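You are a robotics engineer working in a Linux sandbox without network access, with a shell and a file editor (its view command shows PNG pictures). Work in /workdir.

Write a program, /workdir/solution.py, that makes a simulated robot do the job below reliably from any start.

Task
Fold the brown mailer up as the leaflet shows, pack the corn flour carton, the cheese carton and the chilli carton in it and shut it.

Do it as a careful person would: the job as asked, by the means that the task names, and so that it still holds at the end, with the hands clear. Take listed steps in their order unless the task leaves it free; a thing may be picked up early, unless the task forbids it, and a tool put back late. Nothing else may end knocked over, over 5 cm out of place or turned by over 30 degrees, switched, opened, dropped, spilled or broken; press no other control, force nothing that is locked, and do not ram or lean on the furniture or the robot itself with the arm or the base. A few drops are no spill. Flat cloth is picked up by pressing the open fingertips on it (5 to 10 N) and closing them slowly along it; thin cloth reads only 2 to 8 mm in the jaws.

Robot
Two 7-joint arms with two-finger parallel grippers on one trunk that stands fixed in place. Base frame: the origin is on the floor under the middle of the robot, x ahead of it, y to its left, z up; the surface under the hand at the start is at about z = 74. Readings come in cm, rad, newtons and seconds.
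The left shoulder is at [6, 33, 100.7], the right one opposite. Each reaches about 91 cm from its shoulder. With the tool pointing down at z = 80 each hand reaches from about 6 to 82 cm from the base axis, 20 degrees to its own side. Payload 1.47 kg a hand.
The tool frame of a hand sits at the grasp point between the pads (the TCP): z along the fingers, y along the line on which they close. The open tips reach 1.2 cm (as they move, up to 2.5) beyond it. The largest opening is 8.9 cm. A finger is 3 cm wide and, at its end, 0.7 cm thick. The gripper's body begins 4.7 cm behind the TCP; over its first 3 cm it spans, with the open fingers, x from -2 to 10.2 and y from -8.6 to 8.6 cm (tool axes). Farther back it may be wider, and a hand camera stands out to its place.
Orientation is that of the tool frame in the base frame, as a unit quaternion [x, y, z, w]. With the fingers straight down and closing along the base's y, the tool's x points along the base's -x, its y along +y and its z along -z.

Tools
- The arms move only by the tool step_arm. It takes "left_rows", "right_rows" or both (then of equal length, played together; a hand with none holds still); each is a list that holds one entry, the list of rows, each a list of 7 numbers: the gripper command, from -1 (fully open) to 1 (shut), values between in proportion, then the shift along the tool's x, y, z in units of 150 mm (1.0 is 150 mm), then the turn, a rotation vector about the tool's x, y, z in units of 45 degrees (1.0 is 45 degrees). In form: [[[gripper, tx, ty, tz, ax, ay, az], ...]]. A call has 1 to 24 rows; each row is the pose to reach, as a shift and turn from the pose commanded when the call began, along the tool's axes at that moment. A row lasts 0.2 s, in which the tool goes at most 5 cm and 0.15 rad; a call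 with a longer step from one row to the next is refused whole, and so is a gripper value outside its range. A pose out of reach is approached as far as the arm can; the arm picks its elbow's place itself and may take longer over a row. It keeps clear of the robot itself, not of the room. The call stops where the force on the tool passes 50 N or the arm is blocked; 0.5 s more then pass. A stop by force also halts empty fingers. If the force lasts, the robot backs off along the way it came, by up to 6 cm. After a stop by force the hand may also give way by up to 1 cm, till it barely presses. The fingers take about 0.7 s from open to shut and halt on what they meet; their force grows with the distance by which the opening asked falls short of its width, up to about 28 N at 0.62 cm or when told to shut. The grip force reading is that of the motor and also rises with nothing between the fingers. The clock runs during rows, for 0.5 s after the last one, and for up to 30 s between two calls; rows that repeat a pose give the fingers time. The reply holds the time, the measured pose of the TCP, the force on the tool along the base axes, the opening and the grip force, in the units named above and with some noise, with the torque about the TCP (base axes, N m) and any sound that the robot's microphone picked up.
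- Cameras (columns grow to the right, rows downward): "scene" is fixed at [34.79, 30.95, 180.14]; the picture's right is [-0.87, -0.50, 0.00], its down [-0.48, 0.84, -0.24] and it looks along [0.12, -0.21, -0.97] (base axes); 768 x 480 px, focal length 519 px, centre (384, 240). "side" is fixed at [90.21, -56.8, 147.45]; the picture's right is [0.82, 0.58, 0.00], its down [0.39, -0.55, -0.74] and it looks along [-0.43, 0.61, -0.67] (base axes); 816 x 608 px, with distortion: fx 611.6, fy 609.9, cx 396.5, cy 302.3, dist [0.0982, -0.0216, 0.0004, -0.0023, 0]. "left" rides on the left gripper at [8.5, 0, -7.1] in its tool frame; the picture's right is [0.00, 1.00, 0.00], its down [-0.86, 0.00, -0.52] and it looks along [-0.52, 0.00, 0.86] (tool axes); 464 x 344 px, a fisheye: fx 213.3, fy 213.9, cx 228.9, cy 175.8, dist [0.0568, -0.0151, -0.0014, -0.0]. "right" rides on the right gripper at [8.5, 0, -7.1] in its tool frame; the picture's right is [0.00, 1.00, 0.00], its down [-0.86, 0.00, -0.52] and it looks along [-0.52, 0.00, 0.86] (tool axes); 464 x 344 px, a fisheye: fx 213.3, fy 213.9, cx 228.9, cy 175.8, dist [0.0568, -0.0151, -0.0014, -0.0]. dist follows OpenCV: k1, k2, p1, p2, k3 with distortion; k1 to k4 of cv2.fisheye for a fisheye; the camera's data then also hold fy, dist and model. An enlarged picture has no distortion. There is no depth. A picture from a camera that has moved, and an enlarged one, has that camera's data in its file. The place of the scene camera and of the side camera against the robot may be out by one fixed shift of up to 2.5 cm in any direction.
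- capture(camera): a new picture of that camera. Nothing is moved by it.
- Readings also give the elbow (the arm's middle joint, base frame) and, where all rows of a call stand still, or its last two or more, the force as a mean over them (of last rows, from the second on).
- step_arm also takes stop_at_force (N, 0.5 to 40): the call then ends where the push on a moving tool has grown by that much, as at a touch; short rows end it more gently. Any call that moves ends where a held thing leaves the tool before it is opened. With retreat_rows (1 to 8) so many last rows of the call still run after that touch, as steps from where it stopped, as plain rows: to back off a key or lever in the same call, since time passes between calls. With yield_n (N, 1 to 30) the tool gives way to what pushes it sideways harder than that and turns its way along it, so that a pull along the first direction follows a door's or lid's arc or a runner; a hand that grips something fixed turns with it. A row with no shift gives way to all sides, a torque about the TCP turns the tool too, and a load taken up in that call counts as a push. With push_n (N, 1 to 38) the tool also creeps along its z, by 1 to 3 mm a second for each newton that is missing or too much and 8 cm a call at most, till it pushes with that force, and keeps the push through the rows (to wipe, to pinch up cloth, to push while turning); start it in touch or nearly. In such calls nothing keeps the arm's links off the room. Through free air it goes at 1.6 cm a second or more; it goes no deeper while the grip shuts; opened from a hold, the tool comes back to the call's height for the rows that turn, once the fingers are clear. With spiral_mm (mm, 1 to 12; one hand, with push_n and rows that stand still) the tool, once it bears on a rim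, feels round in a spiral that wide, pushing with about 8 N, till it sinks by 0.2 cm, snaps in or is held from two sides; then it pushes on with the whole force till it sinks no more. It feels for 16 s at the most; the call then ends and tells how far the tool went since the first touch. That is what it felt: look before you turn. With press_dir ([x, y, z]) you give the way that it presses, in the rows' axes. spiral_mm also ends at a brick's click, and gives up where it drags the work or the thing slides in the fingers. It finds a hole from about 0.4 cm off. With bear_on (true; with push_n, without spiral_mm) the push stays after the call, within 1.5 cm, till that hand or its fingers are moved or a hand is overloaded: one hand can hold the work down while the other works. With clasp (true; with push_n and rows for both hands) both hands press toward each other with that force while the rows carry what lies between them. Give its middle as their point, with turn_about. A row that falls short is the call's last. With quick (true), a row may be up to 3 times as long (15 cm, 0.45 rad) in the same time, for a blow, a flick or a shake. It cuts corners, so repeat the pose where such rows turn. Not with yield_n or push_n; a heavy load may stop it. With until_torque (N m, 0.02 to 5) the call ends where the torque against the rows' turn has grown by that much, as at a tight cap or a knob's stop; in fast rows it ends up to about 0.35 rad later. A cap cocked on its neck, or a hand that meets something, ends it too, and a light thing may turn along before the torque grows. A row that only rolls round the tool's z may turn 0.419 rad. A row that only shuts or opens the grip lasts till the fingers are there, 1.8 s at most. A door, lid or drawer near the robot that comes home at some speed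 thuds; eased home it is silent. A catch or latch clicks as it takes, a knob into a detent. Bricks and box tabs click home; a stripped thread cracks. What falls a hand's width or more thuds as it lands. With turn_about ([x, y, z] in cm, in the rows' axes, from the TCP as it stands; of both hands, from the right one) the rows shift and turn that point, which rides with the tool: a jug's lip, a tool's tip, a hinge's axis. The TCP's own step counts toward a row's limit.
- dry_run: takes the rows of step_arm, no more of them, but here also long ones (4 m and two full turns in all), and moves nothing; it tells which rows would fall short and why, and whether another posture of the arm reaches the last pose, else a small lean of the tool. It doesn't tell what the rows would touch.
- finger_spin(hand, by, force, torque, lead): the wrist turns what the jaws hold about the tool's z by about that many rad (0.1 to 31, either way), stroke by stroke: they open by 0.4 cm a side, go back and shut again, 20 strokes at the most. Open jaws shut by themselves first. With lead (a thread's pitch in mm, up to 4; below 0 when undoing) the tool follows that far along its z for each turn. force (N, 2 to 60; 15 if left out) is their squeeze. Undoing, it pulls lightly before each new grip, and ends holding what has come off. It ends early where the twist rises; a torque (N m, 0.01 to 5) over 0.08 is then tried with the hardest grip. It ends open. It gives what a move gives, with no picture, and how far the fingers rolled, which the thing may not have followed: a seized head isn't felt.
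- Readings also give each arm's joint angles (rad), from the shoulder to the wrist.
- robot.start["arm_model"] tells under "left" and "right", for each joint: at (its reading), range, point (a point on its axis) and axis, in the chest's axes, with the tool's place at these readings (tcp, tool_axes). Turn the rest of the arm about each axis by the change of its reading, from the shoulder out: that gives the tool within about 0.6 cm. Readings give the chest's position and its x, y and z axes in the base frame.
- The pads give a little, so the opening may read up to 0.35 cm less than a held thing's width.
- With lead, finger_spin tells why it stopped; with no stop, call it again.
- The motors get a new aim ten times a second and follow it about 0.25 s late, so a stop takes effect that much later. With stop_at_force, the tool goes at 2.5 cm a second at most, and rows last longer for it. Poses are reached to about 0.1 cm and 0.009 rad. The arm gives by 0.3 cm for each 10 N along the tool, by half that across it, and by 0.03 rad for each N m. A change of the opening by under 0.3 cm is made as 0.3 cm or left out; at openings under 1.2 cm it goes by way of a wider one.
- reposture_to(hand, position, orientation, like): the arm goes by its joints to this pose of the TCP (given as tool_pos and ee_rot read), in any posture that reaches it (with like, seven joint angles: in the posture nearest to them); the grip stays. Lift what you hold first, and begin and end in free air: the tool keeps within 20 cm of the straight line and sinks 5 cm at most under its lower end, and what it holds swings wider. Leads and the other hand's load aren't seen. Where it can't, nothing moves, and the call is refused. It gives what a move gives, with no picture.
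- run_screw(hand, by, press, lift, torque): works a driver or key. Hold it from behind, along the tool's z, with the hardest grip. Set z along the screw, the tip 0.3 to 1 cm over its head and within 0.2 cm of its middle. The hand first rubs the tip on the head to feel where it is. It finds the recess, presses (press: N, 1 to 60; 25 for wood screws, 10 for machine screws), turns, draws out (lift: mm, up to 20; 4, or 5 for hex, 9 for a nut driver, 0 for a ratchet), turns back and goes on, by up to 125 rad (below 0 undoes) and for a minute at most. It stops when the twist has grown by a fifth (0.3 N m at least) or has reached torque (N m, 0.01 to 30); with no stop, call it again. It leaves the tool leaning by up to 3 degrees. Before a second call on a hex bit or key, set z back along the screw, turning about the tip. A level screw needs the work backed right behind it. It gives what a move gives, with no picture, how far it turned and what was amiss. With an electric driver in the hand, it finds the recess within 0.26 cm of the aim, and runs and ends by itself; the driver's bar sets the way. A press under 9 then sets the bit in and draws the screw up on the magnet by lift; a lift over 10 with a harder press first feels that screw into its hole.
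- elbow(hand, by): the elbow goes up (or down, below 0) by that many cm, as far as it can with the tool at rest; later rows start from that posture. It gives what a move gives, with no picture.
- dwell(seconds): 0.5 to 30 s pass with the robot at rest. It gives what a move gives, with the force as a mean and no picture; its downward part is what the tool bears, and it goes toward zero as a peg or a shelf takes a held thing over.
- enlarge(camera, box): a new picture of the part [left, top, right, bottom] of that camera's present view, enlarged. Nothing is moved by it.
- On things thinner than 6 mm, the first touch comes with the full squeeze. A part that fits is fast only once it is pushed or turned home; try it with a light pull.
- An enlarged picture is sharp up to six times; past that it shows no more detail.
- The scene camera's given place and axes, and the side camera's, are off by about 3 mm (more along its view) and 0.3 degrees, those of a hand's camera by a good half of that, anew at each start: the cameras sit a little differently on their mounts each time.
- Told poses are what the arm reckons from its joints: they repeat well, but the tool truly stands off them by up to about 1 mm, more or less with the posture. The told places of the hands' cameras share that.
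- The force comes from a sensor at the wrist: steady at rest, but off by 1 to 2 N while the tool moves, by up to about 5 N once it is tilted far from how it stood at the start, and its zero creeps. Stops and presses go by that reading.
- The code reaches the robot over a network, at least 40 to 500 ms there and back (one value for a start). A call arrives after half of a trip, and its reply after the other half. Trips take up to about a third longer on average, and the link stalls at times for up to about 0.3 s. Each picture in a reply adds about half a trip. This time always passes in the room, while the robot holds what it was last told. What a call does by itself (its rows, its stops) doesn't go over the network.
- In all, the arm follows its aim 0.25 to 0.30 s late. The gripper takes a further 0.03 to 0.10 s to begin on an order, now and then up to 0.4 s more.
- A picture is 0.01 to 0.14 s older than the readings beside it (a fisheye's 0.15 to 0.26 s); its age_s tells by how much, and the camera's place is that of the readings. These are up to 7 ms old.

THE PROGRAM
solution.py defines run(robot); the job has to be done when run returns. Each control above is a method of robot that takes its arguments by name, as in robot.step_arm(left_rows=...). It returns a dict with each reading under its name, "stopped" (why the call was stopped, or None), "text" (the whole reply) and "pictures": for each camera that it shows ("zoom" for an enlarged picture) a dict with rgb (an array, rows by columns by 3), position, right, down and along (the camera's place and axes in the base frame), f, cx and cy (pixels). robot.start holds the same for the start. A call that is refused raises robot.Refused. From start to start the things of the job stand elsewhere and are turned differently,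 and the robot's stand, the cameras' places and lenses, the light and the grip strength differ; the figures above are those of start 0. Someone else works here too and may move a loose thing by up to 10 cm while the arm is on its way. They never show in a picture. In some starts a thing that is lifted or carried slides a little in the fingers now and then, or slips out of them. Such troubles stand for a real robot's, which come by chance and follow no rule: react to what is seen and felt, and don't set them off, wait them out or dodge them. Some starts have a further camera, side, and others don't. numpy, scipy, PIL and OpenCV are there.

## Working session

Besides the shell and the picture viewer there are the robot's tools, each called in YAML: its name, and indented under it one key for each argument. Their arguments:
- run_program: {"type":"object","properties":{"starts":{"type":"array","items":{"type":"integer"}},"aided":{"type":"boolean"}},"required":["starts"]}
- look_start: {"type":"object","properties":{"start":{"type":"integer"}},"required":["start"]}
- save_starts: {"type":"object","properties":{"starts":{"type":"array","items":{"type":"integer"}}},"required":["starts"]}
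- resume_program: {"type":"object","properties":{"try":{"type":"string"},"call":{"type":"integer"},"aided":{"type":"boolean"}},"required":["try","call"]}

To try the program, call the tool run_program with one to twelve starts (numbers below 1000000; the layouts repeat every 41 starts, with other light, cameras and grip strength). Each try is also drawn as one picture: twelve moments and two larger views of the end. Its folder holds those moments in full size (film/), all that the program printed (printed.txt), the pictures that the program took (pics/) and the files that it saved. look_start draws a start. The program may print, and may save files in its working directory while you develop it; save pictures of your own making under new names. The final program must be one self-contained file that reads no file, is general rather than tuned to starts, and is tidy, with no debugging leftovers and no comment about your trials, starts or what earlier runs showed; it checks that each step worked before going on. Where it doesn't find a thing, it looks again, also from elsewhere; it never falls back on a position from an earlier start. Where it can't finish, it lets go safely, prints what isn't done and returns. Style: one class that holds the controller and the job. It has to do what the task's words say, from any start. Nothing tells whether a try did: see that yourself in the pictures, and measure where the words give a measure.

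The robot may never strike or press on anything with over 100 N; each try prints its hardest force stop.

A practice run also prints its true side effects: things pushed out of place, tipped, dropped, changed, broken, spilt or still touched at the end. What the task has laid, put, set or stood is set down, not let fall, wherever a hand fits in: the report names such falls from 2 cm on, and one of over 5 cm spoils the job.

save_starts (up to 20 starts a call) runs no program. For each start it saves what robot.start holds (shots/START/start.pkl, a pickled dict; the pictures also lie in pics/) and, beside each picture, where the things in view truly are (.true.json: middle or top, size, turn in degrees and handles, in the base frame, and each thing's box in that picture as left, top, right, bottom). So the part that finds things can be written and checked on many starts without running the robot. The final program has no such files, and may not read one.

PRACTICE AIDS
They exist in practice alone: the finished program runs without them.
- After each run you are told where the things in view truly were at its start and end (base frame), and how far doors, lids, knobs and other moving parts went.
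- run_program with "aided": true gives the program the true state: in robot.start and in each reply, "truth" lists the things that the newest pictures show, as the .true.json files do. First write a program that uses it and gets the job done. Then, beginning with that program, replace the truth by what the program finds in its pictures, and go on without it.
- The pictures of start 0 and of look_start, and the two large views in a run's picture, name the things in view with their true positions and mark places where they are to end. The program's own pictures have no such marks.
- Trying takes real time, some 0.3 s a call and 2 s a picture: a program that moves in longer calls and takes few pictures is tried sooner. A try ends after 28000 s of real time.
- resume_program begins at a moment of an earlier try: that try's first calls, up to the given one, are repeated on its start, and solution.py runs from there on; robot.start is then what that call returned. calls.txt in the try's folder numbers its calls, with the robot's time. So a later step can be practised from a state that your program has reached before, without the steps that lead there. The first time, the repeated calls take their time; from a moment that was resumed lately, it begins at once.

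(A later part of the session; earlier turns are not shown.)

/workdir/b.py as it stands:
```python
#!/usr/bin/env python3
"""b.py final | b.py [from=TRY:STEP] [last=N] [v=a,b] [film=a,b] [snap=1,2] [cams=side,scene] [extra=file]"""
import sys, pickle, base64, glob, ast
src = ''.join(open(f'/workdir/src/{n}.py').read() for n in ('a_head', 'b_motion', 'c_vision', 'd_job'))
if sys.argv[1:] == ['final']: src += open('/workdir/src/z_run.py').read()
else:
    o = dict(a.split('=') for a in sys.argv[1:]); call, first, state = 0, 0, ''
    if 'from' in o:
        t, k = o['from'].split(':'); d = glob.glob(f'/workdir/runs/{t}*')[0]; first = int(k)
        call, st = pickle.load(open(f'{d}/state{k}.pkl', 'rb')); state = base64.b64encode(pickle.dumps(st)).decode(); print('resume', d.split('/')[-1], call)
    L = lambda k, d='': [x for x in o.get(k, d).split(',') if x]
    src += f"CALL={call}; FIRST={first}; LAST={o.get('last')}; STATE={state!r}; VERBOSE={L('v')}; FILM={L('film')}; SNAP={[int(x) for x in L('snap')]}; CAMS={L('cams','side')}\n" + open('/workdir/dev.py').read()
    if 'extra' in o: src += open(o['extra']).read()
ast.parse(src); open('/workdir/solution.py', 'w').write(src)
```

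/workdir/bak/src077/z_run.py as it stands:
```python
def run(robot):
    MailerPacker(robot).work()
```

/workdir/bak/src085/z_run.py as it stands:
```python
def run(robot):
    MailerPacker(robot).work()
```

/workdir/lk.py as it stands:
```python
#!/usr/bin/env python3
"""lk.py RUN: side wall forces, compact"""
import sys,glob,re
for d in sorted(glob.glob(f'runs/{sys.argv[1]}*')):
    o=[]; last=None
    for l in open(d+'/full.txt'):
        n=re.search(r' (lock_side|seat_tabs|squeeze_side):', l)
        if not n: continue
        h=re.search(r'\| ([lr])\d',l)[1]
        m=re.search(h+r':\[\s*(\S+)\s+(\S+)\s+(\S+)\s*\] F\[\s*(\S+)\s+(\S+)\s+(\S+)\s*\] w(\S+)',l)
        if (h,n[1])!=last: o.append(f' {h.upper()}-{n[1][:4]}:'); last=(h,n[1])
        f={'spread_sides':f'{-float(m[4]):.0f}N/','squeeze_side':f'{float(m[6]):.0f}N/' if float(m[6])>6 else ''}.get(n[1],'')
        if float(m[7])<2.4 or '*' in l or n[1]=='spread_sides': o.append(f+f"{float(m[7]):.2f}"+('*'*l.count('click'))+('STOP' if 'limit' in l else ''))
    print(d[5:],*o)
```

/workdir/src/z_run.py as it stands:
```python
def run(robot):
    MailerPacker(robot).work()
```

run_program:
  starts: [21,22,12,14]
  aided: true

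```text
start 21: the program ran to its end; ended at 912 s after 375 calls; force stops 0; side effects: none; picture: runs/094_start21/film.png
truly, at the start (base frame, cm): brown mailer middle [43.4, 8.5, 74.1], turned -95.0 degrees; corn flour carton middle [53.0, 48.7, 75.0], turned -103.0 degrees; brown mailer inside top [43.8, 8.4, 74.3], turned -95.0 degrees; cheese carton middle [41.3, -23.8, 74.9], turned 79.0 degrees; chilli carton middle [58.2, -18.0, 74.9], turned -39.0 degrees; brown mailer right inner wall middle [41.4, -12.6, 74.1], turned to 0.0 degrees (shut 90.0, open 0.0); brown mailer right wall top middle [41.7, -9.1, 74.1], turned to 0.0 degrees (shut 90.0, open 0.0); brown mailer right outer wall middle [42.1, -5.6, 74.1], turned to 0.0 degrees (shut 90.0, open 0.0); brown mailer left inner wall middle [45.4, 29.6, 74.1], turned to 0.0 degrees (shut 90.0, open 0.0); brown mailer left wall top middle [45.1, 26.1, 74.1], turned to 0.0 degrees (shut 90.0, open 0.0); brown mailer right back ear middle [51.6, -5.7, 74.1], turned to 0.0 degrees (shut 90.0, open 0.0); brown mailer left outer wall middle [44.7, 22.5, 74.1], turned to 0.0 degrees (shut 90.0, open 0.0); brown mailer left front ear middle [35.2, 22.7, 74.1], turned to -0.0 degrees (shut 90.0, open 0.0); brown mailer right front ear middle [32.7, -3.9, 74.1], turned to -0.0 degrees (shut 90.0, open 0.0); brown mailer left back ear middle [54.2, 20.9, 74.1], turned to 0.0 degrees (shut 90.0, open 0.0); brown mailer right lid wing middle [61.4, -5.4, 74.1], turned to 0.0 degrees (shut 90.0, open 0.0)
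truly, at the end (base frame, cm): brown mailer left wall top middle [44.1, 7.7, 80.6], turned to 92.0 degrees (shut 90.0, open 0.0); brown mailer right wall top middle [46.3, -13.2, 80.7], turned to 88.8 degrees (shut 90.0, open 0.0); brown mailer left outer wall middle [44.1, 8.0, 77.4], turned to 89.6 degrees (shut 90.0, open 0.0); brown mailer right outer wall middle [46.3, -13.6, 77.4], turned to 89.6 degrees (shut 90.0, open 0.0); brown mailer left lid wing middle [44.2, 6.9, 78.0], turned to 89.1 degrees (shut 90.0, open 0.0); brown mailer right lid wing middle [46.2, -12.4, 78.0], turned to 91.2 degrees (shut 90.0, open 0.0); brown mailer left inner wall middle [44.2, 7.3, 77.4], turned to 87.4 degrees (shut 90.0, open 0.0); brown mailer right inner wall middle [46.2, -12.9, 77.5], turned to 90.5 degrees (shut 90.0, open 0.0); brown mailer lid middle [45.2, -2.8, 80.4], turned to 91.0 degrees (shut 90.0, open 0.0); brown mailer front wall middle [38.8, -3.4, 77.4], turned to 89.2 degrees (shut 90.0, open 0.0); brown mailer tuck flap middle [39.1, -3.4, 77.3], turned to 88.7 degrees (shut 90.0, open 0.0); brown mailer back wall middle [51.5, -2.1, 77.4], turned to 91.2 degrees (shut 90.0, open 0.0)
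truly, parts that move: brown mailer right inner wall turns from 90 (shut) to 0 (open) degrees: 0 at the start, -0.2 to 109.2 on the way, 90.5 at the end; brown mailer right wall top turns from 90 (shut) to 0 (open) degrees: 0 at the start, -0.1 to 98.1 on the way, 88.8 at the end; brown mailer right outer wall turns from 90 (shut) to 0 (open) degrees: 0 at the start, 0 to 96.4 on the way, 89.6 at the end; brown mailer left inner wall turns from 90 (shut) to 0 (open) degrees: 0 at the start, 0 to 110.2 on the way, 87.4 at the end; brown mailer left wall top turns from 90 (shut) to 0 (open) degrees: 0 at the start, -0.1 to 99.2 on the way, 92 at the end; brown mailer right back ear turns from 90 (shut) to 0 (open) degrees: 0 at the start, -5.2 to 152.5 on the way, 89.6 at the end; brown mailer left outer wall turns from 90 (shut) to 0 (open) degrees: 0 at the start, 0 to 91.1 on the way, 89.6 at the end; brown mailer left front ear turns from 90 (shut) to 0 (open) degrees: -0 at the start, -1.9 to 170.5 on the way, 89.6 at the end

start 22: the program ran to its end; ended at 789 s after 385 calls; force stops 0; side effects: none; picture: runs/094_start22/film.png
truly, at the start (base frame, cm): brown mailer middle [47.8, -0.3, 74.1], turned -108.0 degrees; corn flour carton middle [52.5, 39.2, 75.0], turned -171.0 degrees; brown mailer inside top [48.2, -0.5, 74.3], turned -108.0 degrees; cheese carton middle [41.1, -32.6, 74.9], turned -60.0 degrees; chilli carton middle [58.6, -37.4, 74.9], turned -129.0 degrees; brown mailer left front ear middle [43.0, 15.3, 74.1], turned to -0.0 degrees (shut 90.0, open 0.0); brown mailer left outer wall middle [52.2, 13.0, 74.1], turned to 0.0 degrees (shut 90.0, open 0.0); brown mailer left wall top middle [53.4, 16.4,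 74.1], turned to 0.0 degrees (shut 90.0, open 0.0); brown mailer left inner wall middle [54.5, 19.8, 74.1], turned to 0.0 degrees (shut 90.0, open 0.0); brown mailer front wall middle [38.7, 2.7, 74.1], turned to 0.0 degrees (shut 90.0, open 0.0); brown mailer right inner wall middle [41.1, -20.5, 74.1], turned to 0.0 degrees (shut 90.0, open 0.0); brown mailer right wall top middle [42.3, -17.1, 74.1], turned to 0.0 degrees (shut 90.0, open 0.0); brown mailer right outer wall middle [43.4, -13.7, 74.1], turned to 0.0 degrees (shut 90.0, open 0.0); brown mailer left back ear middle [61.0, 9.4, 74.1], turned to 0.0 degrees (shut 90.0, open 0.0); brown mailer right back ear middle [52.6, -16.0, 74.1], turned to 0.0 degrees (shut 90.0, open 0.0); brown mailer right front ear middle [34.6, -10.0, 74.1], turned to -0.0 degrees (shut 90.0, open 0.0)
truly, at the end (base frame, cm): brown mailer right wall top middle [45.6, -13.6, 80.7], turned to 89.7 degrees (shut 90.0, open 0.0); brown mailer left wall top middle [44.7, 7.4, 80.7], turned to 89.9 degrees (shut 90.0, open 0.0); brown mailer right outer wall middle [45.6, -13.9, 77.4], turned to 89.6 degrees (shut 90.0, open 0.0); brown mailer left outer wall middle [44.7, 7.8, 77.4], turned to 89.6 degrees (shut 90.0, open 0.0); brown mailer right lid wing middle [45.6, -12.8, 78.0], turned to 89.1 degrees (shut 90.0, open 0.0); brown mailer left lid wing middle [44.8, 6.6, 78.0], turned to 89.1 degrees (shut 90.0, open 0.0); brown mailer right inner wall middle [45.6, -13.2, 77.5], turned to 89.7 degrees (shut 90.0, open 0.0); brown mailer left inner wall middle [44.7, 7.0, 77.5], turned to 89.5 degrees (shut 90.0, open 0.0); brown mailer lid middle [45.2, -3.1, 80.4], turned to 91.0 degrees (shut 90.0, open 0.0); brown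 mailer front wall middle [38.7, -3.4, 77.4], turned to 89.2 degrees (shut 90.0, open 0.0); brown mailer tuck flap middle [39.0, -3.4, 77.3], turned to 88.6 degrees (shut 90.0, open 0.0); brown mailer back wall middle [51.5, -2.8, 77.4], turned to 91.1 degrees (shut 90.0, open 0.0)
truly, parts that move: brown mailer left front ear turns from 90 (shut) to 0 (open) degrees: -0 at the start, -1.2 to 171.9 on the way, 89.6 at the end; brown mailer left outer wall turns from 90 (shut) to 0 (open) degrees: 0 at the start, 0 to 90.8 on the way, 89.6 at the end; brown mailer left wall top turns from 90 (shut) to 0 (open) degrees: 0 at the start, -0.1 to 99.3 on the way, 89.9 at the end; brown mailer left inner wall turns from 90 (shut) to 0 (open) degrees: 0 at the start, 0 to 108.8 on the way, 89.5 at the end; brown mailer front wall turns from 90 (shut) to 0 (open) degrees: 0 at the start, 0 to 133.4 on the way, 89.2 at the end; brown mailer right inner wall turns from 90 (shut) to 0 (open) degrees: 0 at the start, -0.1 to 108.7 on the way, 89.7 at the end; brown mailer right wall top turns from 90 (shut) to 0 (open) degrees: 0 at the start, 0 to 98.9 on the way, 89.7 at the end; brown mailer right outer wall turns from 90 (shut) to 0 (open) degrees: 0 at the start, 0 to 96.5 on the way, 89.6 at the end

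start 12: the program ran to its end; ended at 791 s after 371 calls; force stops 0; side effects: none; picture: runs/094_start12/film.png
truly, at the start (base frame, cm): brown mailer middle [47.6, -5.0, 74.1], turned -103.0 degrees; corn flour carton middle [51.3, 31.9, 75.0], turned 40.0 degrees; brown mailer inside top [47.9, -5.1, 74.3], turned -103.0 degrees; cheese carton middle [46.0, -37.6, 74.9], turned -8.0 degrees; chilli carton middle [75.0, -25.9, 74.9], turned 178.0 degrees; brown mailer right inner wall middle [42.7, -25.7, 74.1], turned to 0.0 degrees (shut 90.0, open 0.0); brown mailer right wall top middle [43.5, -22.2, 74.1], turned to 0.0 degrees (shut 90.0, open 0.0); brown mailer right back ear middle [53.8, -20.2, 74.1], turned to 0.0 degrees (shut 90.0, open 0.0); brown mailer right outer wall middle [44.3, -18.8, 74.1], turned to 0.0 degrees (shut 90.0, open 0.0); brown mailer right lid wing middle [63.5, -21.3, 74.1], turned to 0.0 degrees (shut 90.0, open 0.0); brown mailer right front ear middle [35.2, -15.9, 74.1], turned to -0.0 degrees (shut 90.0, open 0.0); brown mailer left front ear middle [41.4, 10.2, 74.1], turned to -0.0 degrees (shut 90.0, open 0.0); brown mailer back wall middle [57.0, -7.2, 74.1], turned to -0.0 degrees (shut 90.0, open 0.0); brown mailer front wall middle [38.2, -2.8, 74.1], turned to 0.0 degrees (shut 90.0, open 0.0); brown mailer left outer wall middle [50.8, 8.7, 74.1], turned to 0.0 degrees (shut 90.0, open 0.0); brown mailer lid middle [66.2, -9.4, 74.1], turned to -0.0 degrees (shut 90.0, open 0.0)
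truly, at the end (base frame, cm): brown mailer right wall top middle [47.0, -14.0, 80.7], turned to 88.6 degrees (shut 90.0, open 0.0); brown mailer left wall top middle [46.6, 7.0, 80.6], turned to 90.6 degrees (shut 90.0, open 0.0); brown mailer right outer wall middle [47.0, -14.4, 77.4], turned to 89.6 degrees (shut 90.0, open 0.0); brown mailer right lid wing middle [47.0, -13.3, 78.0], turned to 89.1 degrees (shut 90.0, open 0.0); brown mailer left outer wall middle [46.6, 7.3, 77.4], turned to 89.6 degrees (shut 90.0, open 0.0); brown mailer right inner wall middle [47.0, -13.7, 77.5], turned to 90.7 degrees (shut 90.0, open 0.0); brown mailer left lid wing middle [46.7, 6.2, 78.0], turned to 89.1 degrees (shut 90.0, open 0.0); brown mailer left inner wall middle [46.6, 6.6, 77.4], turned to 88.7 degrees (shut 90.0, open 0.0); brown mailer lid middle [46.9, -3.5, 80.4], turned to 90.9 degrees (shut 90.0, open 0.0); brown mailer front wall middle [40.4, -3.6, 77.4], turned to 89.2 degrees (shut 90.0, open 0.0); brown mailer tuck flap middle [40.7, -3.6, 77.3], turned to 88.7 degrees (shut 90.0, open 0.0); brown mailer back wall middle [53.2, -3.4, 77.4], turned to 91.2 degrees (shut 90.0, open 0.0)
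truly, parts that move: brown mailer right inner wall turns from 90 (shut) to 0 (open) degrees: 0 at the start, -0.1 to 108.8 on the way, 90.7 at the end; brown mailer right wall top turns from 90 (shut) to 0 (open) degrees: 0 at the start, 0 to 95.5 on the way, 88.6 at the end; brown mailer right back ear turns from 90 (shut) to 0 (open) degrees: 0 at the start, -4.5 to 158.9 on the way, 89.6 at the end; brown mailer right outer wall turns from 90 (shut) to 0 (open) degrees: 0 at the start, 0 to 96.7 on the way, 89.6 at the end; brown mailer right lid wing turns from 90 (shut) to 0 (open) degrees: 0 at the start, -2.8 to 166.6 on the way, 89.1 at the end; brown mailer right front ear turns from 90 (shut) to 0 (open) degrees: -0 at the start, -3.6 to 168.1 on the way, 89.6 at the end; brown mailer left front ear turns from 90 (shut) to 0 (open) degrees: -0 at the start, -3.6 to 170.6 on the way, 89.6 at the end; brown mailer back wall turns from 90 (shut) to 0 (open) degrees: -0 at the start, -0 to 137.6 on the way, 91.2 at the end

start 14: the program ran to its end; ended at 808 s after 379 calls; force stops 0; side effects: none; picture: runs/094_start14/film.png
truly, at the start (base frame, cm): brown mailer middle [57.3, 11.0, 74.1], turned -80.0 degrees; corn flour carton middle [49.6, 41.7, 75.0], turned 20.0 degrees; brown mailer inside top [57.7, 11.1, 74.3], turned -80.0 degrees; cheese carton middle [48.5, -21.5, 74.9], turned -108.0 degrees; chilli carton middle [74.1, -12.2, 74.9], turned -25.0 degrees; brown mailer right front ear middle [50.4, -3.8, 74.1], turned to -0.0 degrees (shut 90.0, open 0.0); brown mailer left front ear middle [45.6, 22.5, 74.1], turned to -0.0 degrees (shut 90.0, open 0.0); brown mailer right wall top middle [60.5, -6.4,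 74.1], turned to 0.0 degrees (shut 90.0, open 0.0); brown mailer right outer wall middle [59.9, -2.8, 74.1], turned to 0.0 degrees (shut 90.0, open 0.0); brown mailer right inner wall middle [61.2, -9.8, 74.1], turned to 0.0 degrees (shut 90.0, open 0.0); brown mailer left wall top middle [54.1, 28.4, 74.1], turned to 0.0 degrees (shut 90.0, open 0.0); brown mailer left inner wall middle [53.5, 31.9, 74.1], turned to 0.0 degrees (shut 90.0, open 0.0); brown mailer front wall middle [47.9, 9.3, 74.1], turned to 0.0 degrees (shut 90.0, open 0.0); brown mailer left outer wall middle [54.8, 24.9, 74.1], turned to 0.0 degrees (shut 90.0, open 0.0); brown mailer right back ear middle [69.1, -0.4, 74.1], turned to 0.0 degrees (shut 90.0, open 0.0); brown mailer left back ear middle [64.3, 25.9, 74.1], turned to 0.0 degrees (shut 90.0, open 0.0)
truly, at the end (base frame, cm): brown mailer left wall top middle [52.2, 7.2, 80.6], turned to 90.7 degrees (shut 90.0, open 0.0); brown mailer right wall top middle [52.5, -13.9, 80.7], turned to 89.7 degrees (shut 90.0, open 0.0); brown mailer left outer wall middle [52.2, 7.5, 77.4], turned to 89.6 degrees (shut 90.0, open 0.0); brown mailer left lid wing middle [52.3, 6.4, 78.0], turned to 89.1 degrees (shut 90.0, open 0.0); brown mailer left inner wall middle [52.2, 6.8, 77.4], turned to 88.7 degrees (shut 90.0, open 0.0); brown mailer right outer wall middle [52.5, -14.2, 77.4], turned to 89.6 degrees (shut 90.0, open 0.0); brown mailer right lid wing middle [52.5, -13.1, 78.0], turned to 89.1 degrees (shut 90.0, open 0.0); brown mailer right inner wall middle [52.5, -13.5, 77.5], turned to 89.7 degrees (shut 90.0, open 0.0); brown mailer lid middle [52.4, -3.4, 80.4], turned to 90.9 degrees (shut 90.0, open 0.0); brown mailer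 front wall middle [45.9, -3.4, 77.4], turned to 89.2 degrees (shut 90.0, open 0.0); brown mailer tuck flap middle [46.2, -3.4, 77.3], turned to 88.7 degrees (shut 90.0, open 0.0); brown mailer back wall middle [58.7, -3.3, 77.4], turned to 91.2 degrees (shut 90.0, open 0.0)
truly, parts that move: brown mailer right front ear turns from 90 (shut) to 0 (open) degrees: -0 at the start, -5 to 164 on the way, 89.6 at the end; brown mailer left front ear turns from 90 (shut) to 0 (open) degrees: -0 at the start, -5 to 171.5 on the way, 89.6 at the end; brown mailer right wall top turns from 90 (shut) to 0 (open) degrees: 0 at the start, 0 to 98.5 on the way, 89.7 at the end; brown mailer right outer wall turns from 90 (shut) to 0 (open) degrees: 0 at the start, 0 to 96.4 on the way, 89.6 at the end; brown mailer right inner wall turns from 90 (shut) to 0 (open) degrees: 0 at the start, 0 to 109.6 on the way, 89.7 at the end; brown mailer left wall top turns from 90 (shut) to 0 (open) degrees: 0 at the start, -0.1 to 99.1 on the way, 90.7 at the end; brown mailer left inner wall turns from 90 (shut) to 0 (open) degrees: 0 at the start, 0 to 108.9 on the way, 88.7 at the end; brown mailer front wall turns from 90 (shut) to 0 (open) degrees: 0 at the start, 0 to 136.4 on the way, 89.2 at the end
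```

```bash
cd /workdir && ./lk.py 094; for s in 21 22 12 14; do echo == $s; grep -E "hold_ears|rolled|LO~|FAILED|DONE|SHORT|UNTW|ELBOW" runs/094_start$s/log.txt | cut -c1-130; done
```

```text
094_start12  R-lock: 2.13  R-sque: 6N/0.93  R-seat: 1.32 1.32 1.32** 1.32 1.41  R-sque: 0.96  L-lock: 2.19  L-sque: 7N/0.93  L-seat: 1.32 1.32 1.35** 1.35 1.41
094_start14  R-lock:  R-sque: 6N/2.35 7N/0.92  R-seat: 1.32 1.36** 1.41 1.41 1.45  R-sque: 0.92  L-lock: 2.29  L-sque: 0.92  L-seat: 1.36 1.36 1.36** 1.36 1.36
094_start21  R-lock:  R-sque: 2.21 1.87 0.91  R-seat: 1.32 1.32 1.37** 1.37 1.44  R-sque: 0.96  L-lock:  L-sque: 9N/0.91  L-seat: 1.32 1.37** 1.32 1.32 1.32
094_start22  R-lock: 2.04  R-sque: 0.92  R-seat: 1.33 1.33 1.36** 1.36 1.39  R-sque: 0.95  L-lock: 1.84  L-sque: 0.92  L-seat: 1.33 1.33 1.36** 1.36 1.43
== 21
  loc#156 err -0.1,-0.0,0 sh0.93 L~-0 B~68 LO~45 | M46.0,-3.1,-87 BW=67 FW=75 LFE=90 RBE=79 RFE=87
   #180 hold_ears:989 l:[10.4 -0.2  4.5] F[ 1.  -0.2 10.3] w4.68 
   #181 hold_ears:989 l:[10.4 -0.1  4.8] F[-0.3  0.4  5.8] w5.59 
   #183 hold_ears:989 l:[10.4 -0.   4.9] F[0.1 0.  4.6] w6.31 
   #185 hold_ears:989 l:[10.4  0.   4.9] F[ 0.1 -1.   4.1] w6.29 
   #187 hold_ears:989 l:[10.4  0.1  5. ] F[-0.1 -0.7  3.7] w7.01 
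  rolled d=7.54 [10.4  0.1  5. ] F[ 0.8 -1.2  3.5] M45.9,-2.8,-87 LBE=88 LFE=94 LOW=43 RBE=90 RFE=90 RIW=40 ROW=90 RWT=98
  loc#207 err 0.0,-0.0,1 sh0.99 L~-6 LO~40 | M46.1,-3.1,-87 BW=86 FW=87 RBE=90 RFE=90 RIW=90 ROW=90 RWT=90
DONE #375 t=909 real=1126
== 22
  loc#177 err -0.2,0.1,0 sh0.92 L~-0 B~65 LO~44 | M45.8,-3.1,-89 BW=64 FW=75 LFE=89 LOW=42 RBE=80 RFE=86
   #201 hold_ears:989 l:[10.4 -0.1  4.5] F[ 0.5  0.  10.2] w4.49 ['HELD-LEFT']
   #202 hold_ears:989 l:[10.4 -0.1  4.8] F[ 0.3 -0.1  4.8] w5.68 
   #204 hold_ears:989 l:[10.4 -0.   4.9] F[ 0.4 -0.1  5. ] w6.15 
   #206 hold_ears:989 l:[10.4  0.   4.9] F[-0.1  0.2  3.5] w6.56 
   #208 hold_ears:989 l:[10.4  0.1  5. ] F[-0.1 -0.7  3.7] w6.8 
  rolled d=7.42 [10.4  0.1  5. ] F[ 0.4 -0.4  3. ] M45.9,-2.6,-88 LBE=83 LFE=90 LOW=41 RBE=90 RFE=90 RIW=40 ROW=90 RWT=99
  loc#225 err -0.1,0.1,0 sh1.00 L~-6 LO~35 | M46.0,-3.1,-88 BW=86 FW=87 RBE=90 RFE=90 RIW=89 ROW=90 RWT=91
DONE #385 t=789 real=1008
== 12
  loc#160 err -0.1,-0.1,-0 sh0.93 L~-0 B~67 LO~44 | M47.9,-3.6,-89 BW=66 FW=75 LFE=89 RBE=82 RFE=87
   #185 hold_ears:989 l:[10.4 -0.2  4.5] F[0.6 0.2 9.2] w4.68 
   #186 hold_ears:989 l:[10.4 -0.1  4.8] F[-0.5  0.4  5.8] w5.55 
   #188 hold_ears:989 l:[10.4 -0.   4.9] F[ 0.2 -0.2  4.4] w6.21 
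   #190 hold_ears:989 l:[10.4  0.   4.9] F[ 0.  -0.1  2.1] w6.51 
   #192 hold_ears:989 l:[10.4  0.1  5. ] F[ 0.7 -1.3  3.3] w6.84 
  rolled d=7.61 [10.4  0.1  5. ] F[-0.1 -0.8  3. ] M47.7,-3.4,-89 LBE=88 LFE=92 LOW=42 RBE=90 RFE=90 RIW=42 ROW=90 RWT=95
  loc#209 err 0.1,-0.1,0 sh0.98 L~-5 LO~42 | M47.8,-3.6,-90 BW=86 FW=87 RBE=90 RFE=90 RIW=90 ROW=90 RWT=90
DONE #371 t=789 real=1017
== 14
  loc#160 err 0.2,-0.4,1 sh0.86 L~0 B~67 LO~44 | M52.2,-2.9,-89 BW=66 FW=75 LFE=89 RBE=80 RFE=85
   #185 hold_ears:989 l:[10.4 -0.2  4.5] F[-0.   0.2  8.6] w4.68 
   #186 hold_ears:989 l:[10.4 -0.1  4.8] F[ 0.2 -0.2  6. ] w5.8 
   #188 hold_ears:989 l:[10.4 -0.   4.9] F[ 0.  -0.5  5.6] w6.19 
   #190 hold_ears:989 l:[10.4  0.   4.9] F[-0.3 -0.6  4.8] w6.55 
   #192 hold_ears:989 l:[10.4  0.1  5. ] F[-0.6 -1.7  4.8] w6.85 
  rolled d=7.51 [10.4  0.1  5. ] F[-0.2 -0.1  3.9] M52.5,-2.6,-88 LBE=87 LFE=90 LOW=42 RBE=90 RFE=90 RIW=41 ROW=90 RWT=98
  loc#211 err 0.1,-0.5,0 sh0.96 L~-8 LO~36 | M52.7,-3.1,-89 BW=86 FW=87 RBE=90 RFE=90 RIW=89 ROW=90 RWT=91
DONE #379 t=807 real=1018
```

```bash
cd /workdir && mkdir -p bak/src094 && cp src/* bak/src094/ && ./b.py final && python3 -m pyflakes solution.py 2>&1 | head; python3 -m py_compile solution.py; grep -c "" solution.py
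```

```text
python3.13: No module named pyflakes
1215
```

run_program:
  starts: [24,25,26,27]

```text
start 24: the program ran to its end; ended at 85 s after 38 calls; force stops 0; side effects: none; picture: runs/095_start24/film.png
truly, at the start (base frame, cm): brown mailer middle [54.9, -4.5, 74.1], turned -96.0 degrees; corn flour carton middle [45.6, 33.0, 75.0], turned -75.0 degrees; brown mailer inside top [55.3, -4.6, 74.3], turned -96.0 degrees; cheese carton middle [55.3, -41.3, 74.9], turned -52.0 degrees; chilli carton middle [80.2, -45.6, 74.9], turned -161.0 degrees; brown mailer right front ear middle [44.0, -16.8, 74.1], turned to -0.0 degrees (shut 90.0, open 0.0); brown mailer left front ear middle [46.9, 9.8, 74.1], turned to -0.0 degrees (shut 90.0, open 0.0); brown mailer right inner wall middle [52.6, -25.6, 74.1], turned to 0.0 degrees (shut 90.0, open 0.0); brown mailer right wall top middle [53.0, -22.1, 74.1], turned to 0.0 degrees (shut 90.0, open 0.0); brown mailer right outer wall middle [53.4, -18.5, 74.1], turned to 0.0 degrees (shut 90.0, open 0.0); brown mailer front wall middle [45.4, -3.5, 74.1], turned to 0.0 degrees (shut 90.0, open 0.0); brown mailer left outer wall middle [56.5, 9.5, 74.1], turned to 0.0 degrees (shut 90.0, open 0.0); brown mailer left wall top middle [56.9, 13.1, 74.1], turned to 0.0 degrees (shut 90.0, open 0.0); brown mailer left inner wall middle [57.3, 16.6, 74.1], turned to 0.0 degrees (shut 90.0, open 0.0); brown mailer right back ear middle [62.9, -18.9, 74.1], turned to 0.0 degrees (shut 90.0, open 0.0); brown mailer left back ear middle [65.9, 7.7, 74.1], turned to 0.0 degrees (shut 90.0, open 0.0)
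truly, at the end (base frame, cm): brown mailer middle [54.9, -4.5, 74.1], turned -96.0 degrees; corn flour carton middle [45.6, 33.0, 75.0], turned -75.0 degrees; brown mailer inside top [55.3, -4.6, 74.3], turned -96.0 degrees; cheese carton middle [55.3, -41.3, 74.9], turned -52.0 degrees; chilli carton middle [80.2, -45.6, 74.9], turned -161.0 degrees; brown mailer right inner wall middle [52.6, -25.6, 74.1], turned to 0.0 degrees (shut 90.0, open 0.0); brown mailer right wall top middle [53.0, -22.1, 74.1], turned to 0.0 degrees (shut 90.0, open 0.0); brown mailer right outer wall middle [53.4, -18.5, 74.1], turned to 0.0 degrees (shut 90.0, open 0.0); brown mailer right front ear middle [44.0, -16.8, 74.1], turned to -0.0 degrees (shut 90.0, open 0.0); brown mailer right back ear middle [62.9, -18.9, 74.1], turned to 0.0 degrees (shut 90.0, open 0.0); brown mailer left front ear middle [46.9, 9.8, 74.1], turned to -0.0 degrees (shut 90.0, open 0.0); brown mailer right lid wing middle [72.7, -18.7, 74.1], turned to 0.0 degrees (shut 90.0, open 0.0); brown mailer front wall middle [45.4, -3.5, 74.1], turned to 0.0 degrees (shut 90.0, open 0.0); brown mailer back wall middle [64.5, -5.6, 74.1], turned to -0.0 degrees (shut 90.0, open 0.0); brown mailer left inner wall middle [57.3, 16.6, 74.1], turned to 0.0 degrees (shut 90.0, open 0.0); brown mailer left wall top middle [56.9, 13.1, 74.1], turned to 0.0 degrees (shut 90.0, open 0.0)
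truly, parts that move: brown mailer right front ear turns from 90 (shut) to 0 (open) degrees: -0 at the start, -0 to -0 on the way, -0 at the end; brown mailer left front ear turns from 90 (shut) to 0 (open) degrees: -0 at the start, -0 to -0 on the way, -0 at the end; brown mailer right inner wall turns from 90 (shut) to 0 (open) degrees: 0 at the start, 0 to 0 on the way, 0 at the end; brown mailer right wall top turns from 90 (shut) to 0 (open) degrees: 0 at the start, 0 to 0 on the way, 0 at the end; brown mailer right outer wall turns from 90 (shut) to 0 (open) degrees: 0 at the start, 0 to 0 on the way, 0 at the end; brown mailer front wall turns from 90 (shut) to 0 (open) degrees: 0 at the start, 0 to 0 on the way, 0 at the end; brown mailer left outer wall turns from 90 (shut) to 0 (open) degrees: 0 at the start, 0 to 0 on the way, 0 at the end; brown mailer left wall top turns from 90 (shut) to 0 (open) degrees: 0 at the start, 0 to 0 on the way, 0 at the end
Gave up: the chilli carton could not be picked up. Not done: putting the cartons aside, turning the blank, raising the lid, creasing the front wall, folding the front wall, folding the back wall, folding the ears, raising the side walls, rolling the right side wall, rolling the left side wall, packing the corn flour, packing the cheese, packing the chilli, folding the tuck and the wings, shutting the lid.

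start 25: the program ran to its end; ended at 733 s after 351 calls; force stops 0; side effects: none; picture: runs/095_start25/film.png
truly, at the start (base frame, cm): brown mailer middle [52.6, 0.1, 74.1], turned -110.0 degrees; corn flour carton middle [48.8, 39.4, 75.0], turned 107.0 degrees; brown mailer inside top [53.0, 0.0, 74.3], turned -110.0 degrees; cheese carton middle [42.6, -45.1, 74.9], turned 75.0 degrees; chilli carton middle [56.7, -25.5, 74.9], turned -25.0 degrees; brown mailer left front ear middle [48.2, 15.9, 74.1], turned to -0.0 degrees (shut 90.0, open 0.0); brown mailer front wall middle [43.5, 3.4, 74.1], turned to 0.0 degrees (shut 90.0, open 0.0); brown mailer left outer wall middle [57.4, 13.4, 74.1], turned to 0.0 degrees (shut 90.0, open 0.0); brown mailer left wall top middle [58.6, 16.7, 74.1], turned to 0.0 degrees (shut 90.0, open 0.0); brown mailer left inner wall middle [59.8, 20.1, 74.1], turned to 0.0 degrees (shut 90.0, open 0.0); brown mailer right inner wall middle [45.4, -19.8, 74.1], turned to 0.0 degrees (shut 90.0, open 0.0); brown mailer right wall top middle [46.6, -16.5, 74.1], turned to 0.0 degrees (shut 90.0, open 0.0); brown mailer right outer wall middle [47.8, -13.1, 74.1], turned to 0.0 degrees (shut 90.0, open 0.0); brown mailer right front ear middle [39.1, -9.2, 74.1], turned to -0.0 degrees (shut 90.0, open 0.0); brown mailer left back ear middle [66.1, 9.4, 74.1], turned to 0.0 degrees (shut 90.0, open 0.0); brown mailer back wall middle [61.7, -3.2, 74.1], turned to -0.0 degrees (shut 90.0, open 0.0)
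truly, at the end (base frame, cm): brown mailer middle [47.0, -2.9, 74.1], turned -91.0 degrees; corn flour carton middle [47.4, 3.2, 75.3], turned -3.0 degrees; brown mailer inside top [47.4, -2.9, 74.3], turned -91.0 degrees; cheese carton middle [46.9, -9.2, 75.2], turned 179.0 degrees; chilli carton middle [46.8, -3.6, 75.2], turned -1.0 degrees; brown mailer left wall top middle [47.2, 7.6, 80.6], turned to 91.0 degrees (shut 90.0, open 0.0); brown mailer right wall top middle [46.9, -13.4, 80.6], turned to 92.4 degrees (shut 90.0, open 0.0); brown mailer left outer wall middle [47.2, 7.9, 77.4], turned to 89.6 degrees (shut 90.0, open 0.0); brown mailer left front ear middle [43.6, 7.6, 77.3], turned to 89.6 degrees (shut 90.0, open 0.0); brown mailer right outer wall middle [46.9, -13.8, 77.4], turned to 89.6 degrees (shut 90.0, open 0.0); brown mailer left lid wing middle [47.2, 6.8, 78.0], turned to 89.2 degrees (shut 90.0, open 0.0); brown mailer right lid wing middle [46.9, -12.7, 78.0], turned to 89.1 degrees (shut 90.0, open 0.0); brown mailer right front ear middle [43.3, -13.4, 77.3], turned to 89.6 degrees (shut 90.0, open 0.0); brown mailer left inner wall middle [47.2, 7.2, 77.4], turned to 88.4 degrees (shut 90.0, open 0.0); brown mailer right inner wall middle [46.9, -13.1, 77.4], turned to 87.0 degrees (shut 90.0, open 0.0); brown mailer right back ear middle [50.3, -13.5, 77.2], turned to 89.6 degrees (shut 90.0, open 0.0)
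truly, parts that move: brown mailer left front ear turns from 90 (shut) to 0 (open) degrees: -0 at the start, -0.6 to 172 on the way, 89.6 at the end; brown mailer front wall turns from 90 (shut) to 0 (open) degrees: 0 at the start, 0 to 132.9 on the way, 89.2 at the end; brown mailer left outer wall turns from 90 (shut) to 0 (open) degrees: 0 at the start, 0 to 91.4 on the way, 89.6 at the end; brown mailer left wall top turns from 90 (shut) to 0 (open) degrees: 0 at the start, -0.1 to 99.4 on the way, 91 at the end; brown mailer left inner wall turns from 90 (shut) to 0 (open) degrees: 0 at the start, 0 to 109.1 on the way, 88.4 at the end; brown mailer right inner wall turns from 90 (shut) to 0 (open) degrees: 0 at the start, 0 to 99.7 on the way, 87 at the end; brown mailer right wall top turns from 90 (shut) to 0 (open) degrees: 0 at the start, -0.1 to 97.9 on the way, 92.4 at the end; brown mailer right outer wall turns from 90 (shut) to 0 (open) degrees: 0 at the start, 0 to 96.3 on the way, 89.6 at the end
The mailer is folded, packed and shut.

start 26: the program ran to its end; ended at 723 s after 340 calls; force stops 0; side effects: none; picture: runs/095_start26/film.png
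truly, at the start (base frame, cm): brown mailer middle [46.5, -0.9, 74.1], turned -83.0 degrees; corn flour carton middle [40.3, 33.6, 75.0], turned 108.0 degrees; brown mailer inside top [46.9, -0.9, 74.3], turned -83.0 degrees; cheese carton middle [54.5, -33.0, 74.9], turned -178.0 degrees; chilli carton middle [39.0, -30.7, 74.9], turned -157.0 degrees; brown mailer left outer wall middle [44.7, 13.0, 74.1], turned to 0.0 degrees (shut 90.0, open 0.0); brown mailer left wall top middle [44.2, 16.6, 74.1], turned to 0.0 degrees (shut 90.0, open 0.0); brown mailer left inner wall middle [43.8, 20.1, 74.1], turned to 0.0 degrees (shut 90.0, open 0.0); brown mailer left front ear middle [35.4, 11.1, 74.1], turned to -0.0 degrees (shut 90.0, open 0.0); brown mailer left back ear middle [54.2, 13.5, 74.1], turned to 0.0 degrees (shut 90.0, open 0.0); brown mailer right front ear middle [38.8, -15.4, 74.1], turned to -0.0 degrees (shut 90.0, open 0.0); brown mailer right wall top middle [48.8, -18.5, 74.1], turned to 0.0 degrees (shut 90.0, open 0.0); brown mailer right inner wall middle [49.3, -22.0, 74.1], turned to 0.0 degrees (shut 90.0, open 0.0); brown mailer right outer wall middle [48.4, -14.9, 74.1], turned to 0.0 degrees (shut 90.0, open 0.0); brown mailer front wall middle [37.0, -2.2, 74.1], turned to 0.0 degrees (shut 90.0, open 0.0); brown mailer back wall middle [56.1, 0.3, 74.1], turned to -0.0 degrees (shut 90.0, open 0.0)
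truly, at the end (base frame, cm): brown mailer middle [45.1, -3.0, 74.1], turned -85.0 degrees; corn flour carton middle [44.5, 3.3, 75.3], turned 4.0 degrees; brown mailer inside top [45.5, -3.0, 74.3], turned -85.0 degrees; cheese carton middle [46.1, -9.8, 75.2], turned -169.0 degrees; chilli carton middle [45.6, -3.4, 75.2], turned 5.0 degrees; brown mailer right wall top middle [46.1, -13.5, 80.7], turned to 89.7 degrees (shut 90.0, open 0.0); brown mailer left wall top middle [44.1, 7.5, 80.6], turned to 90.7 degrees (shut 90.0, open 0.0); brown mailer right outer wall middle [46.1, -13.8, 77.4], turned to 89.6 degrees (shut 90.0, open 0.0); brown mailer left outer wall middle [44.1, 7.8, 77.4], turned to 89.6 degrees (shut 90.0, open 0.0); brown mailer right front ear middle [42.5, -13.8, 77.3], turned to 89.6 degrees (shut 90.0, open 0.0); brown mailer right lid wing middle [46.0, -12.7, 78.0], turned to 89.1 degrees (shut 90.0, open 0.0); brown mailer left lid wing middle [44.2, 6.7, 78.0], turned to 89.1 degrees (shut 90.0, open 0.0); brown mailer left front ear middle [40.6, 7.1, 77.3], turned to 89.6 degrees (shut 90.0, open 0.0); brown mailer right inner wall middle [46.0, -13.1, 77.5], turned to 89.6 degrees (shut 90.0, open 0.0); brown mailer left inner wall middle [44.2, 7.1, 77.4], turned to 88.7 degrees (shut 90.0, open 0.0); brown mailer right back ear middle [49.5, -13.2, 77.2], turned to 89.6 degrees (shut 90.0, open 0.0)
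truly, parts that move: brown mailer left outer wall turns from 90 (shut) to 0 (open) degrees: 0 at the start, 0 to 91.1 on the way, 89.6 at the end; brown mailer left wall top turns from 90 (shut) to 0 (open) degrees: 0 at the start, -0.1 to 99.3 on the way, 90.7 at the end; brown mailer left inner wall turns from 90 (shut) to 0 (open) degrees: 0 at the start, 0 to 108.7 on the way, 88.7 at the end; brown mailer left front ear turns from 90 (shut) to 0 (open) degrees: -0 at the start, -4.8 to 170.1 on the way, 89.6 at the end; brown mailer left back ear turns from 90 (shut) to 0 (open) degrees: 0 at the start, -5.2 to 163 on the way, 89.6 at the end; brown mailer right front ear turns from 90 (shut) to 0 (open) degrees: -0 at the start, -4.8 to 166.2 on the way, 89.6 at the end; brown mailer right wall top turns from 90 (shut) to 0 (open) degrees: 0 at the start, 0 to 98.5 on the way, 89.7 at the end; brown mailer right inner wall turns from 90 (shut) to 0 (open) degrees: 0 at the start, 0 to 108.5 on the way, 89.6 at the end
The mailer is folded, packed and shut.

start 27: the program ran to its end; ended at 754 s after 373 calls; force stops 0; side effects: none; picture: runs/095_start27/film.png
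truly, at the start (base frame, cm): brown mailer middle [48.2, -8.0, 74.1], turned -110.0 degrees; corn flour carton middle [45.4, 27.3, 75.0], turned -19.0 degrees; brown mailer inside top [48.6, -8.2, 74.3], turned -110.0 degrees; cheese carton middle [52.4, -39.7, 74.9], turned -67.0 degrees; chilli carton middle [72.6, -36.7, 74.9], turned -152.0 degrees; brown mailer right inner wall middle [40.9, -28.0, 74.1], turned to 0.0 degrees (shut 90.0, open 0.0); brown mailer left front ear middle [43.9, 7.8, 74.1], turned to -0.0 degrees (shut 90.0, open 0.0); brown mailer right wall top middle [42.1, -24.6, 74.1], turned to 0.0 degrees (shut 90.0, open 0.0); brown mailer front wall middle [39.2, -4.7, 74.1], turned to 0.0 degrees (shut 90.0, open 0.0); brown mailer right outer wall middle [43.4, -21.3, 74.1], turned to 0.0 degrees (shut 90.0, open 0.0); brown mailer right front ear middle [34.7, -17.3, 74.1], turned to -0.0 degrees (shut 90.0, open 0.0); brown mailer left outer wall middle [53.1, 5.2, 74.1], turned to 0.0 degrees (shut 90.0, open 0.0); brown mailer left wall top middle [54.4, 8.6, 74.1], turned to 0.0 degrees (shut 90.0, open 0.0); brown mailer right back ear middle [52.6, -23.9, 74.1], turned to 0.0 degrees (shut 90.0, open 0.0); brown mailer left inner wall middle [55.6, 11.9, 74.1], turned to 0.0 degrees (shut 90.0, open 0.0); brown mailer left back ear middle [61.8, 1.2, 74.1], turned to 0.0 degrees (shut 90.0, open 0.0)
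truly, at the end (base frame, cm): brown mailer middle [45.7, -4.1, 74.1], turned -91.0 degrees; corn flour carton middle [46.0, 2.0, 75.3], turned 176.0 degrees; brown mailer inside top [46.1, -4.1, 74.3], turned -91.0 degrees; cheese carton middle [45.0, -10.8, 75.2], turned -1.0 degrees; chilli carton middle [45.3, -4.5, 75.2], turned -2.0 degrees; brown mailer left wall top middle [45.8, 6.5, 80.6], turned to 90.7 degrees (shut 90.0, open 0.0); brown mailer right wall top middle [45.5, -14.6, 80.7], turned to 88.8 degrees (shut 90.0, open 0.0); brown mailer left outer wall middle [45.8, 6.8, 77.4], turned to 89.6 degrees (shut 90.0, open 0.0); brown mailer right outer wall middle [45.5, -14.9, 77.4], turned to 89.6 degrees (shut 90.0, open 0.0); brown mailer left front ear middle [42.3, 6.5, 77.3], turned to 89.6 degrees (shut 90.0, open 0.0); brown mailer left lid wing middle [45.8, 5.7, 78.0], turned to 89.1 degrees (shut 90.0, open 0.0); brown mailer right front ear middle [41.9, -14.5, 77.3], turned to 89.6 degrees (shut 90.0, open 0.0); brown mailer right lid wing middle [45.5, -13.8, 78.0], turned to 89.1 degrees (shut 90.0, open 0.0); brown mailer left inner wall middle [45.8, 6.1, 77.4], turned to 88.7 degrees (shut 90.0, open 0.0); brown mailer right inner wall middle [45.5, -14.2, 77.5], turned to 90.6 degrees (shut 90.0, open 0.0); brown mailer right back ear middle [48.9, -14.6, 77.2], turned to 89.6 degrees (shut 90.0, open 0.0)
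truly, parts that move: brown mailer right inner wall turns from 90 (shut) to 0 (open) degrees: 0 at the start, -0.1 to 109.6 on the way, 90.6 at the end; brown mailer left front ear turns from 90 (shut) to 0 (open) degrees: -0 at the start, -5.1 to 172 on the way, 89.6 at the end; brown mailer right wall top turns from 90 (shut) to 0 (open) degrees: 0 at the start, 0 to 98.4 on the way, 88.8 at the end; brown mailer front wall turns from 90 (shut) to 0 (open) degrees: 0 at the start, 0 to 136.6 on the way, 89.2 at the end; brown mailer right outer wall turns from 90 (shut) to 0 (open) degrees: 0 at the start, 0 to 95.3 on the way, 89.6 at the end; brown mailer right front ear turns from 90 (shut) to 0 (open) degrees: -0 at the start, -5.1 to 164.7 on the way, 89.6 at the end; brown mailer left outer wall turns from 90 (shut) to 0 (open) degrees: 0 at the start, 0 to 91.8 on the way, 89.6 at the end; brown mailer left wall top turns from 90 (shut) to 0 (open) degrees: 0 at the start, -0.1 to 99.3 on the way, 90.7 at the end
The mailer is folded, packed and shut.
```

View /workdir/runs/095_start24/film.png

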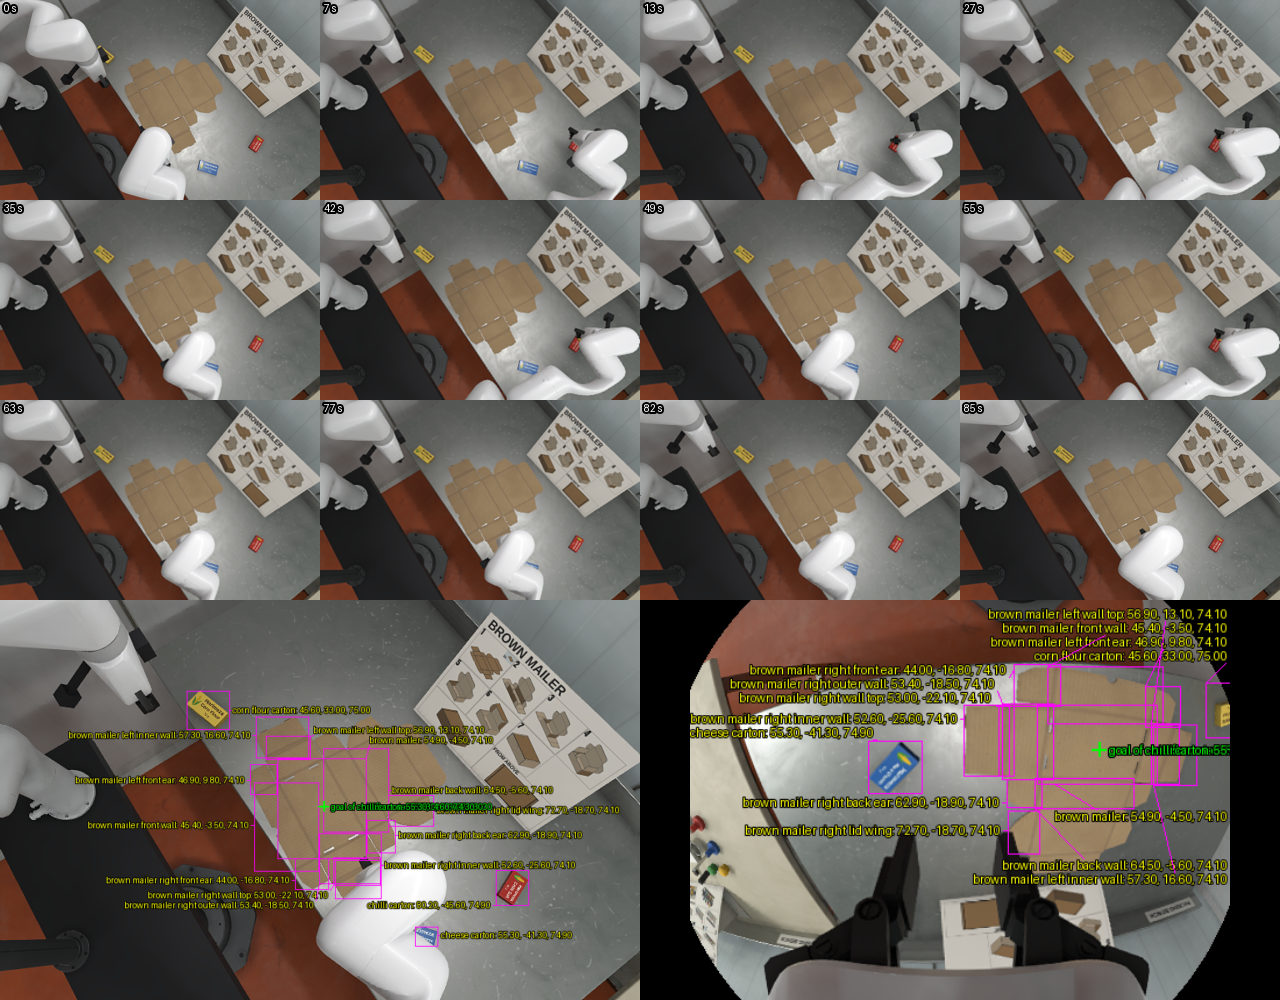

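```bash
cd /workdir; cat kin.py | head -60; cat runs/095_start24/calls.txt | tr '\n' ';'
```

```text
import pickle, numpy as np
from scipy.spatial.transform import Rotation as Ro
_s = pickle.load(open('/workdir/shots/12/start.pkl', 'rb'))
def fk(q, hand='left'):
    m = _s['arm_model'][hand]; R = np.eye(3); t = np.array([0, 0, 100.7]); P = []; A = []
    for k in range(7):
        p = np.array(m['point'][k]); a = np.array(m['axis'][k]); a /= np.linalg.norm(a)
        P.append(R @ p + t); A.append(R @ a)
        r = Ro.from_rotvec(a * (q[k] - m['at'][k])).as_matrix()
        t = t + R @ (p - r @ p); R = R @ r
    return R @ np.array(m['tcp']) + t, R @ np.array(m['tool_axes']).T, np.array(P), np.array(A)
def jac(q, hand='left'):
    p, R, P, A = fk(q, hand); return p, R, np.vstack([np.cross(A, p - P).T, A.T]), P
LIM = np.array(_s['arm_model']['left']['range'])
def ik(q, p, R, hand='left', W=np.ones(7), it=30):
    q = np.array(q, float)
    for _ in range(it):
        p0, R0, J, P = jac(q, hand); e = np.r_[p - p0, Ro.from_matrix(R @ R0.T).as_rotvec()]
        if np.linalg.norm(e * [1, 1, 1, 30, 30, 30]) < 1e-2: break
        d = W * (np.linalg.pinv(J * W) @ e); q += d * min(1, 0.2 / abs(d).max())
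    return q
if __name__ == '__main__':
    np.set_printoptions(precision=2, suppress=True)
    for q in ([1.4,-1.4,-1.5,2.3,-.7,1.1,-2.6], [.4,.3,.2,1.9,-.2,.9,-2.5], [1.9,-1.4,-1.8,2.1,-.8,.8,-2.7], [1.4, -0.54, -0.85, 2.19, -0.41, 1.35, -2.42]):
        p, R, P, A = fk(q); print(p, R[:, 2], 'elbow', P[3], P[2], 'wrist', P[5])
def rot(a, d): return Ro.from_rotvec(np.array(a, float) * np.radians(d)).as_matrix()
X, Y, Z = np.eye(3); ACROSS = np.column_stack([-Y, -X, -Z]); ALONG = np.column_stack([-X, Y, -Z])
def world(tip, axes, box=(48, .7, -90), hand='left'):
    side = -1 if hand == 'left' else 1; F = rot(Z, box[2]) * (side, 1, 1); R = F @ axes * (1, side, 1)
    return np.array([*box[:2], 74]) + F @ np.array(tip, float) - 2.5 * R[:, 2], R
def corner(q, hand='left'):
    p, R, P, A = fk(q, hand); return P[4] + 34.25 * A[4]
def manifold(q, p, R, hand='left', n=60):
    q = ik(q, p, R, hand, it=200); out = [q]
    for sgn in (1, -1):
        r = q.copy(); last = None
        for _ in range(n):
            v = np.linalg.svd(jac(r, hand)[2])[2][-1]; v *= (np.sign(v[0]) * sgn if last is None else np.sign(v @ last)); last = v
            r = ik(r + 0.1 * v, p, R, hand); out.append(r) if sgn > 0 else out.insert(0, r)
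    return np.array(out)
1 1.6 s step_arm;2 1.8 s capture;3 2.1 s capture;4 7.4 s step_arm;5 7.6 s capture;6 12.7 s step_arm;7 14.2 s step_arm;8 15.6 s step_arm;9 20.3 s step_arm;10 22.6 s reposture_to;11 27.3 s step_arm;12 27.5 s capture;13 28.9 s step_arm;14 30.3 s step_arm;15 35.5 s step_arm;16 36.6 s reposture_to;17 41.6 s step_arm;18 41.8 s capture;19 43.0 s step_arm;20 44.2 s step_arm;21 49.3 s step_arm;22 50.3 s reposture_to;23 55.3 s step_arm;24 55.4 s capture;25 56.8 s step_arm;26 57.8 s step_arm;27 62.9 s step_arm;28 63.9 s reposture_to;29 69.0 s step_arm;30 69.2 s capture;31 70.4 s step_arm;32 71.3 s step_arm;33 76.6 s step_arm;34 77.8 s reposture_to;35 80.1 s step_arm;36 81.8 s step_arm;37 83.7 s step_arm;38 85.4 s step_arm;
```

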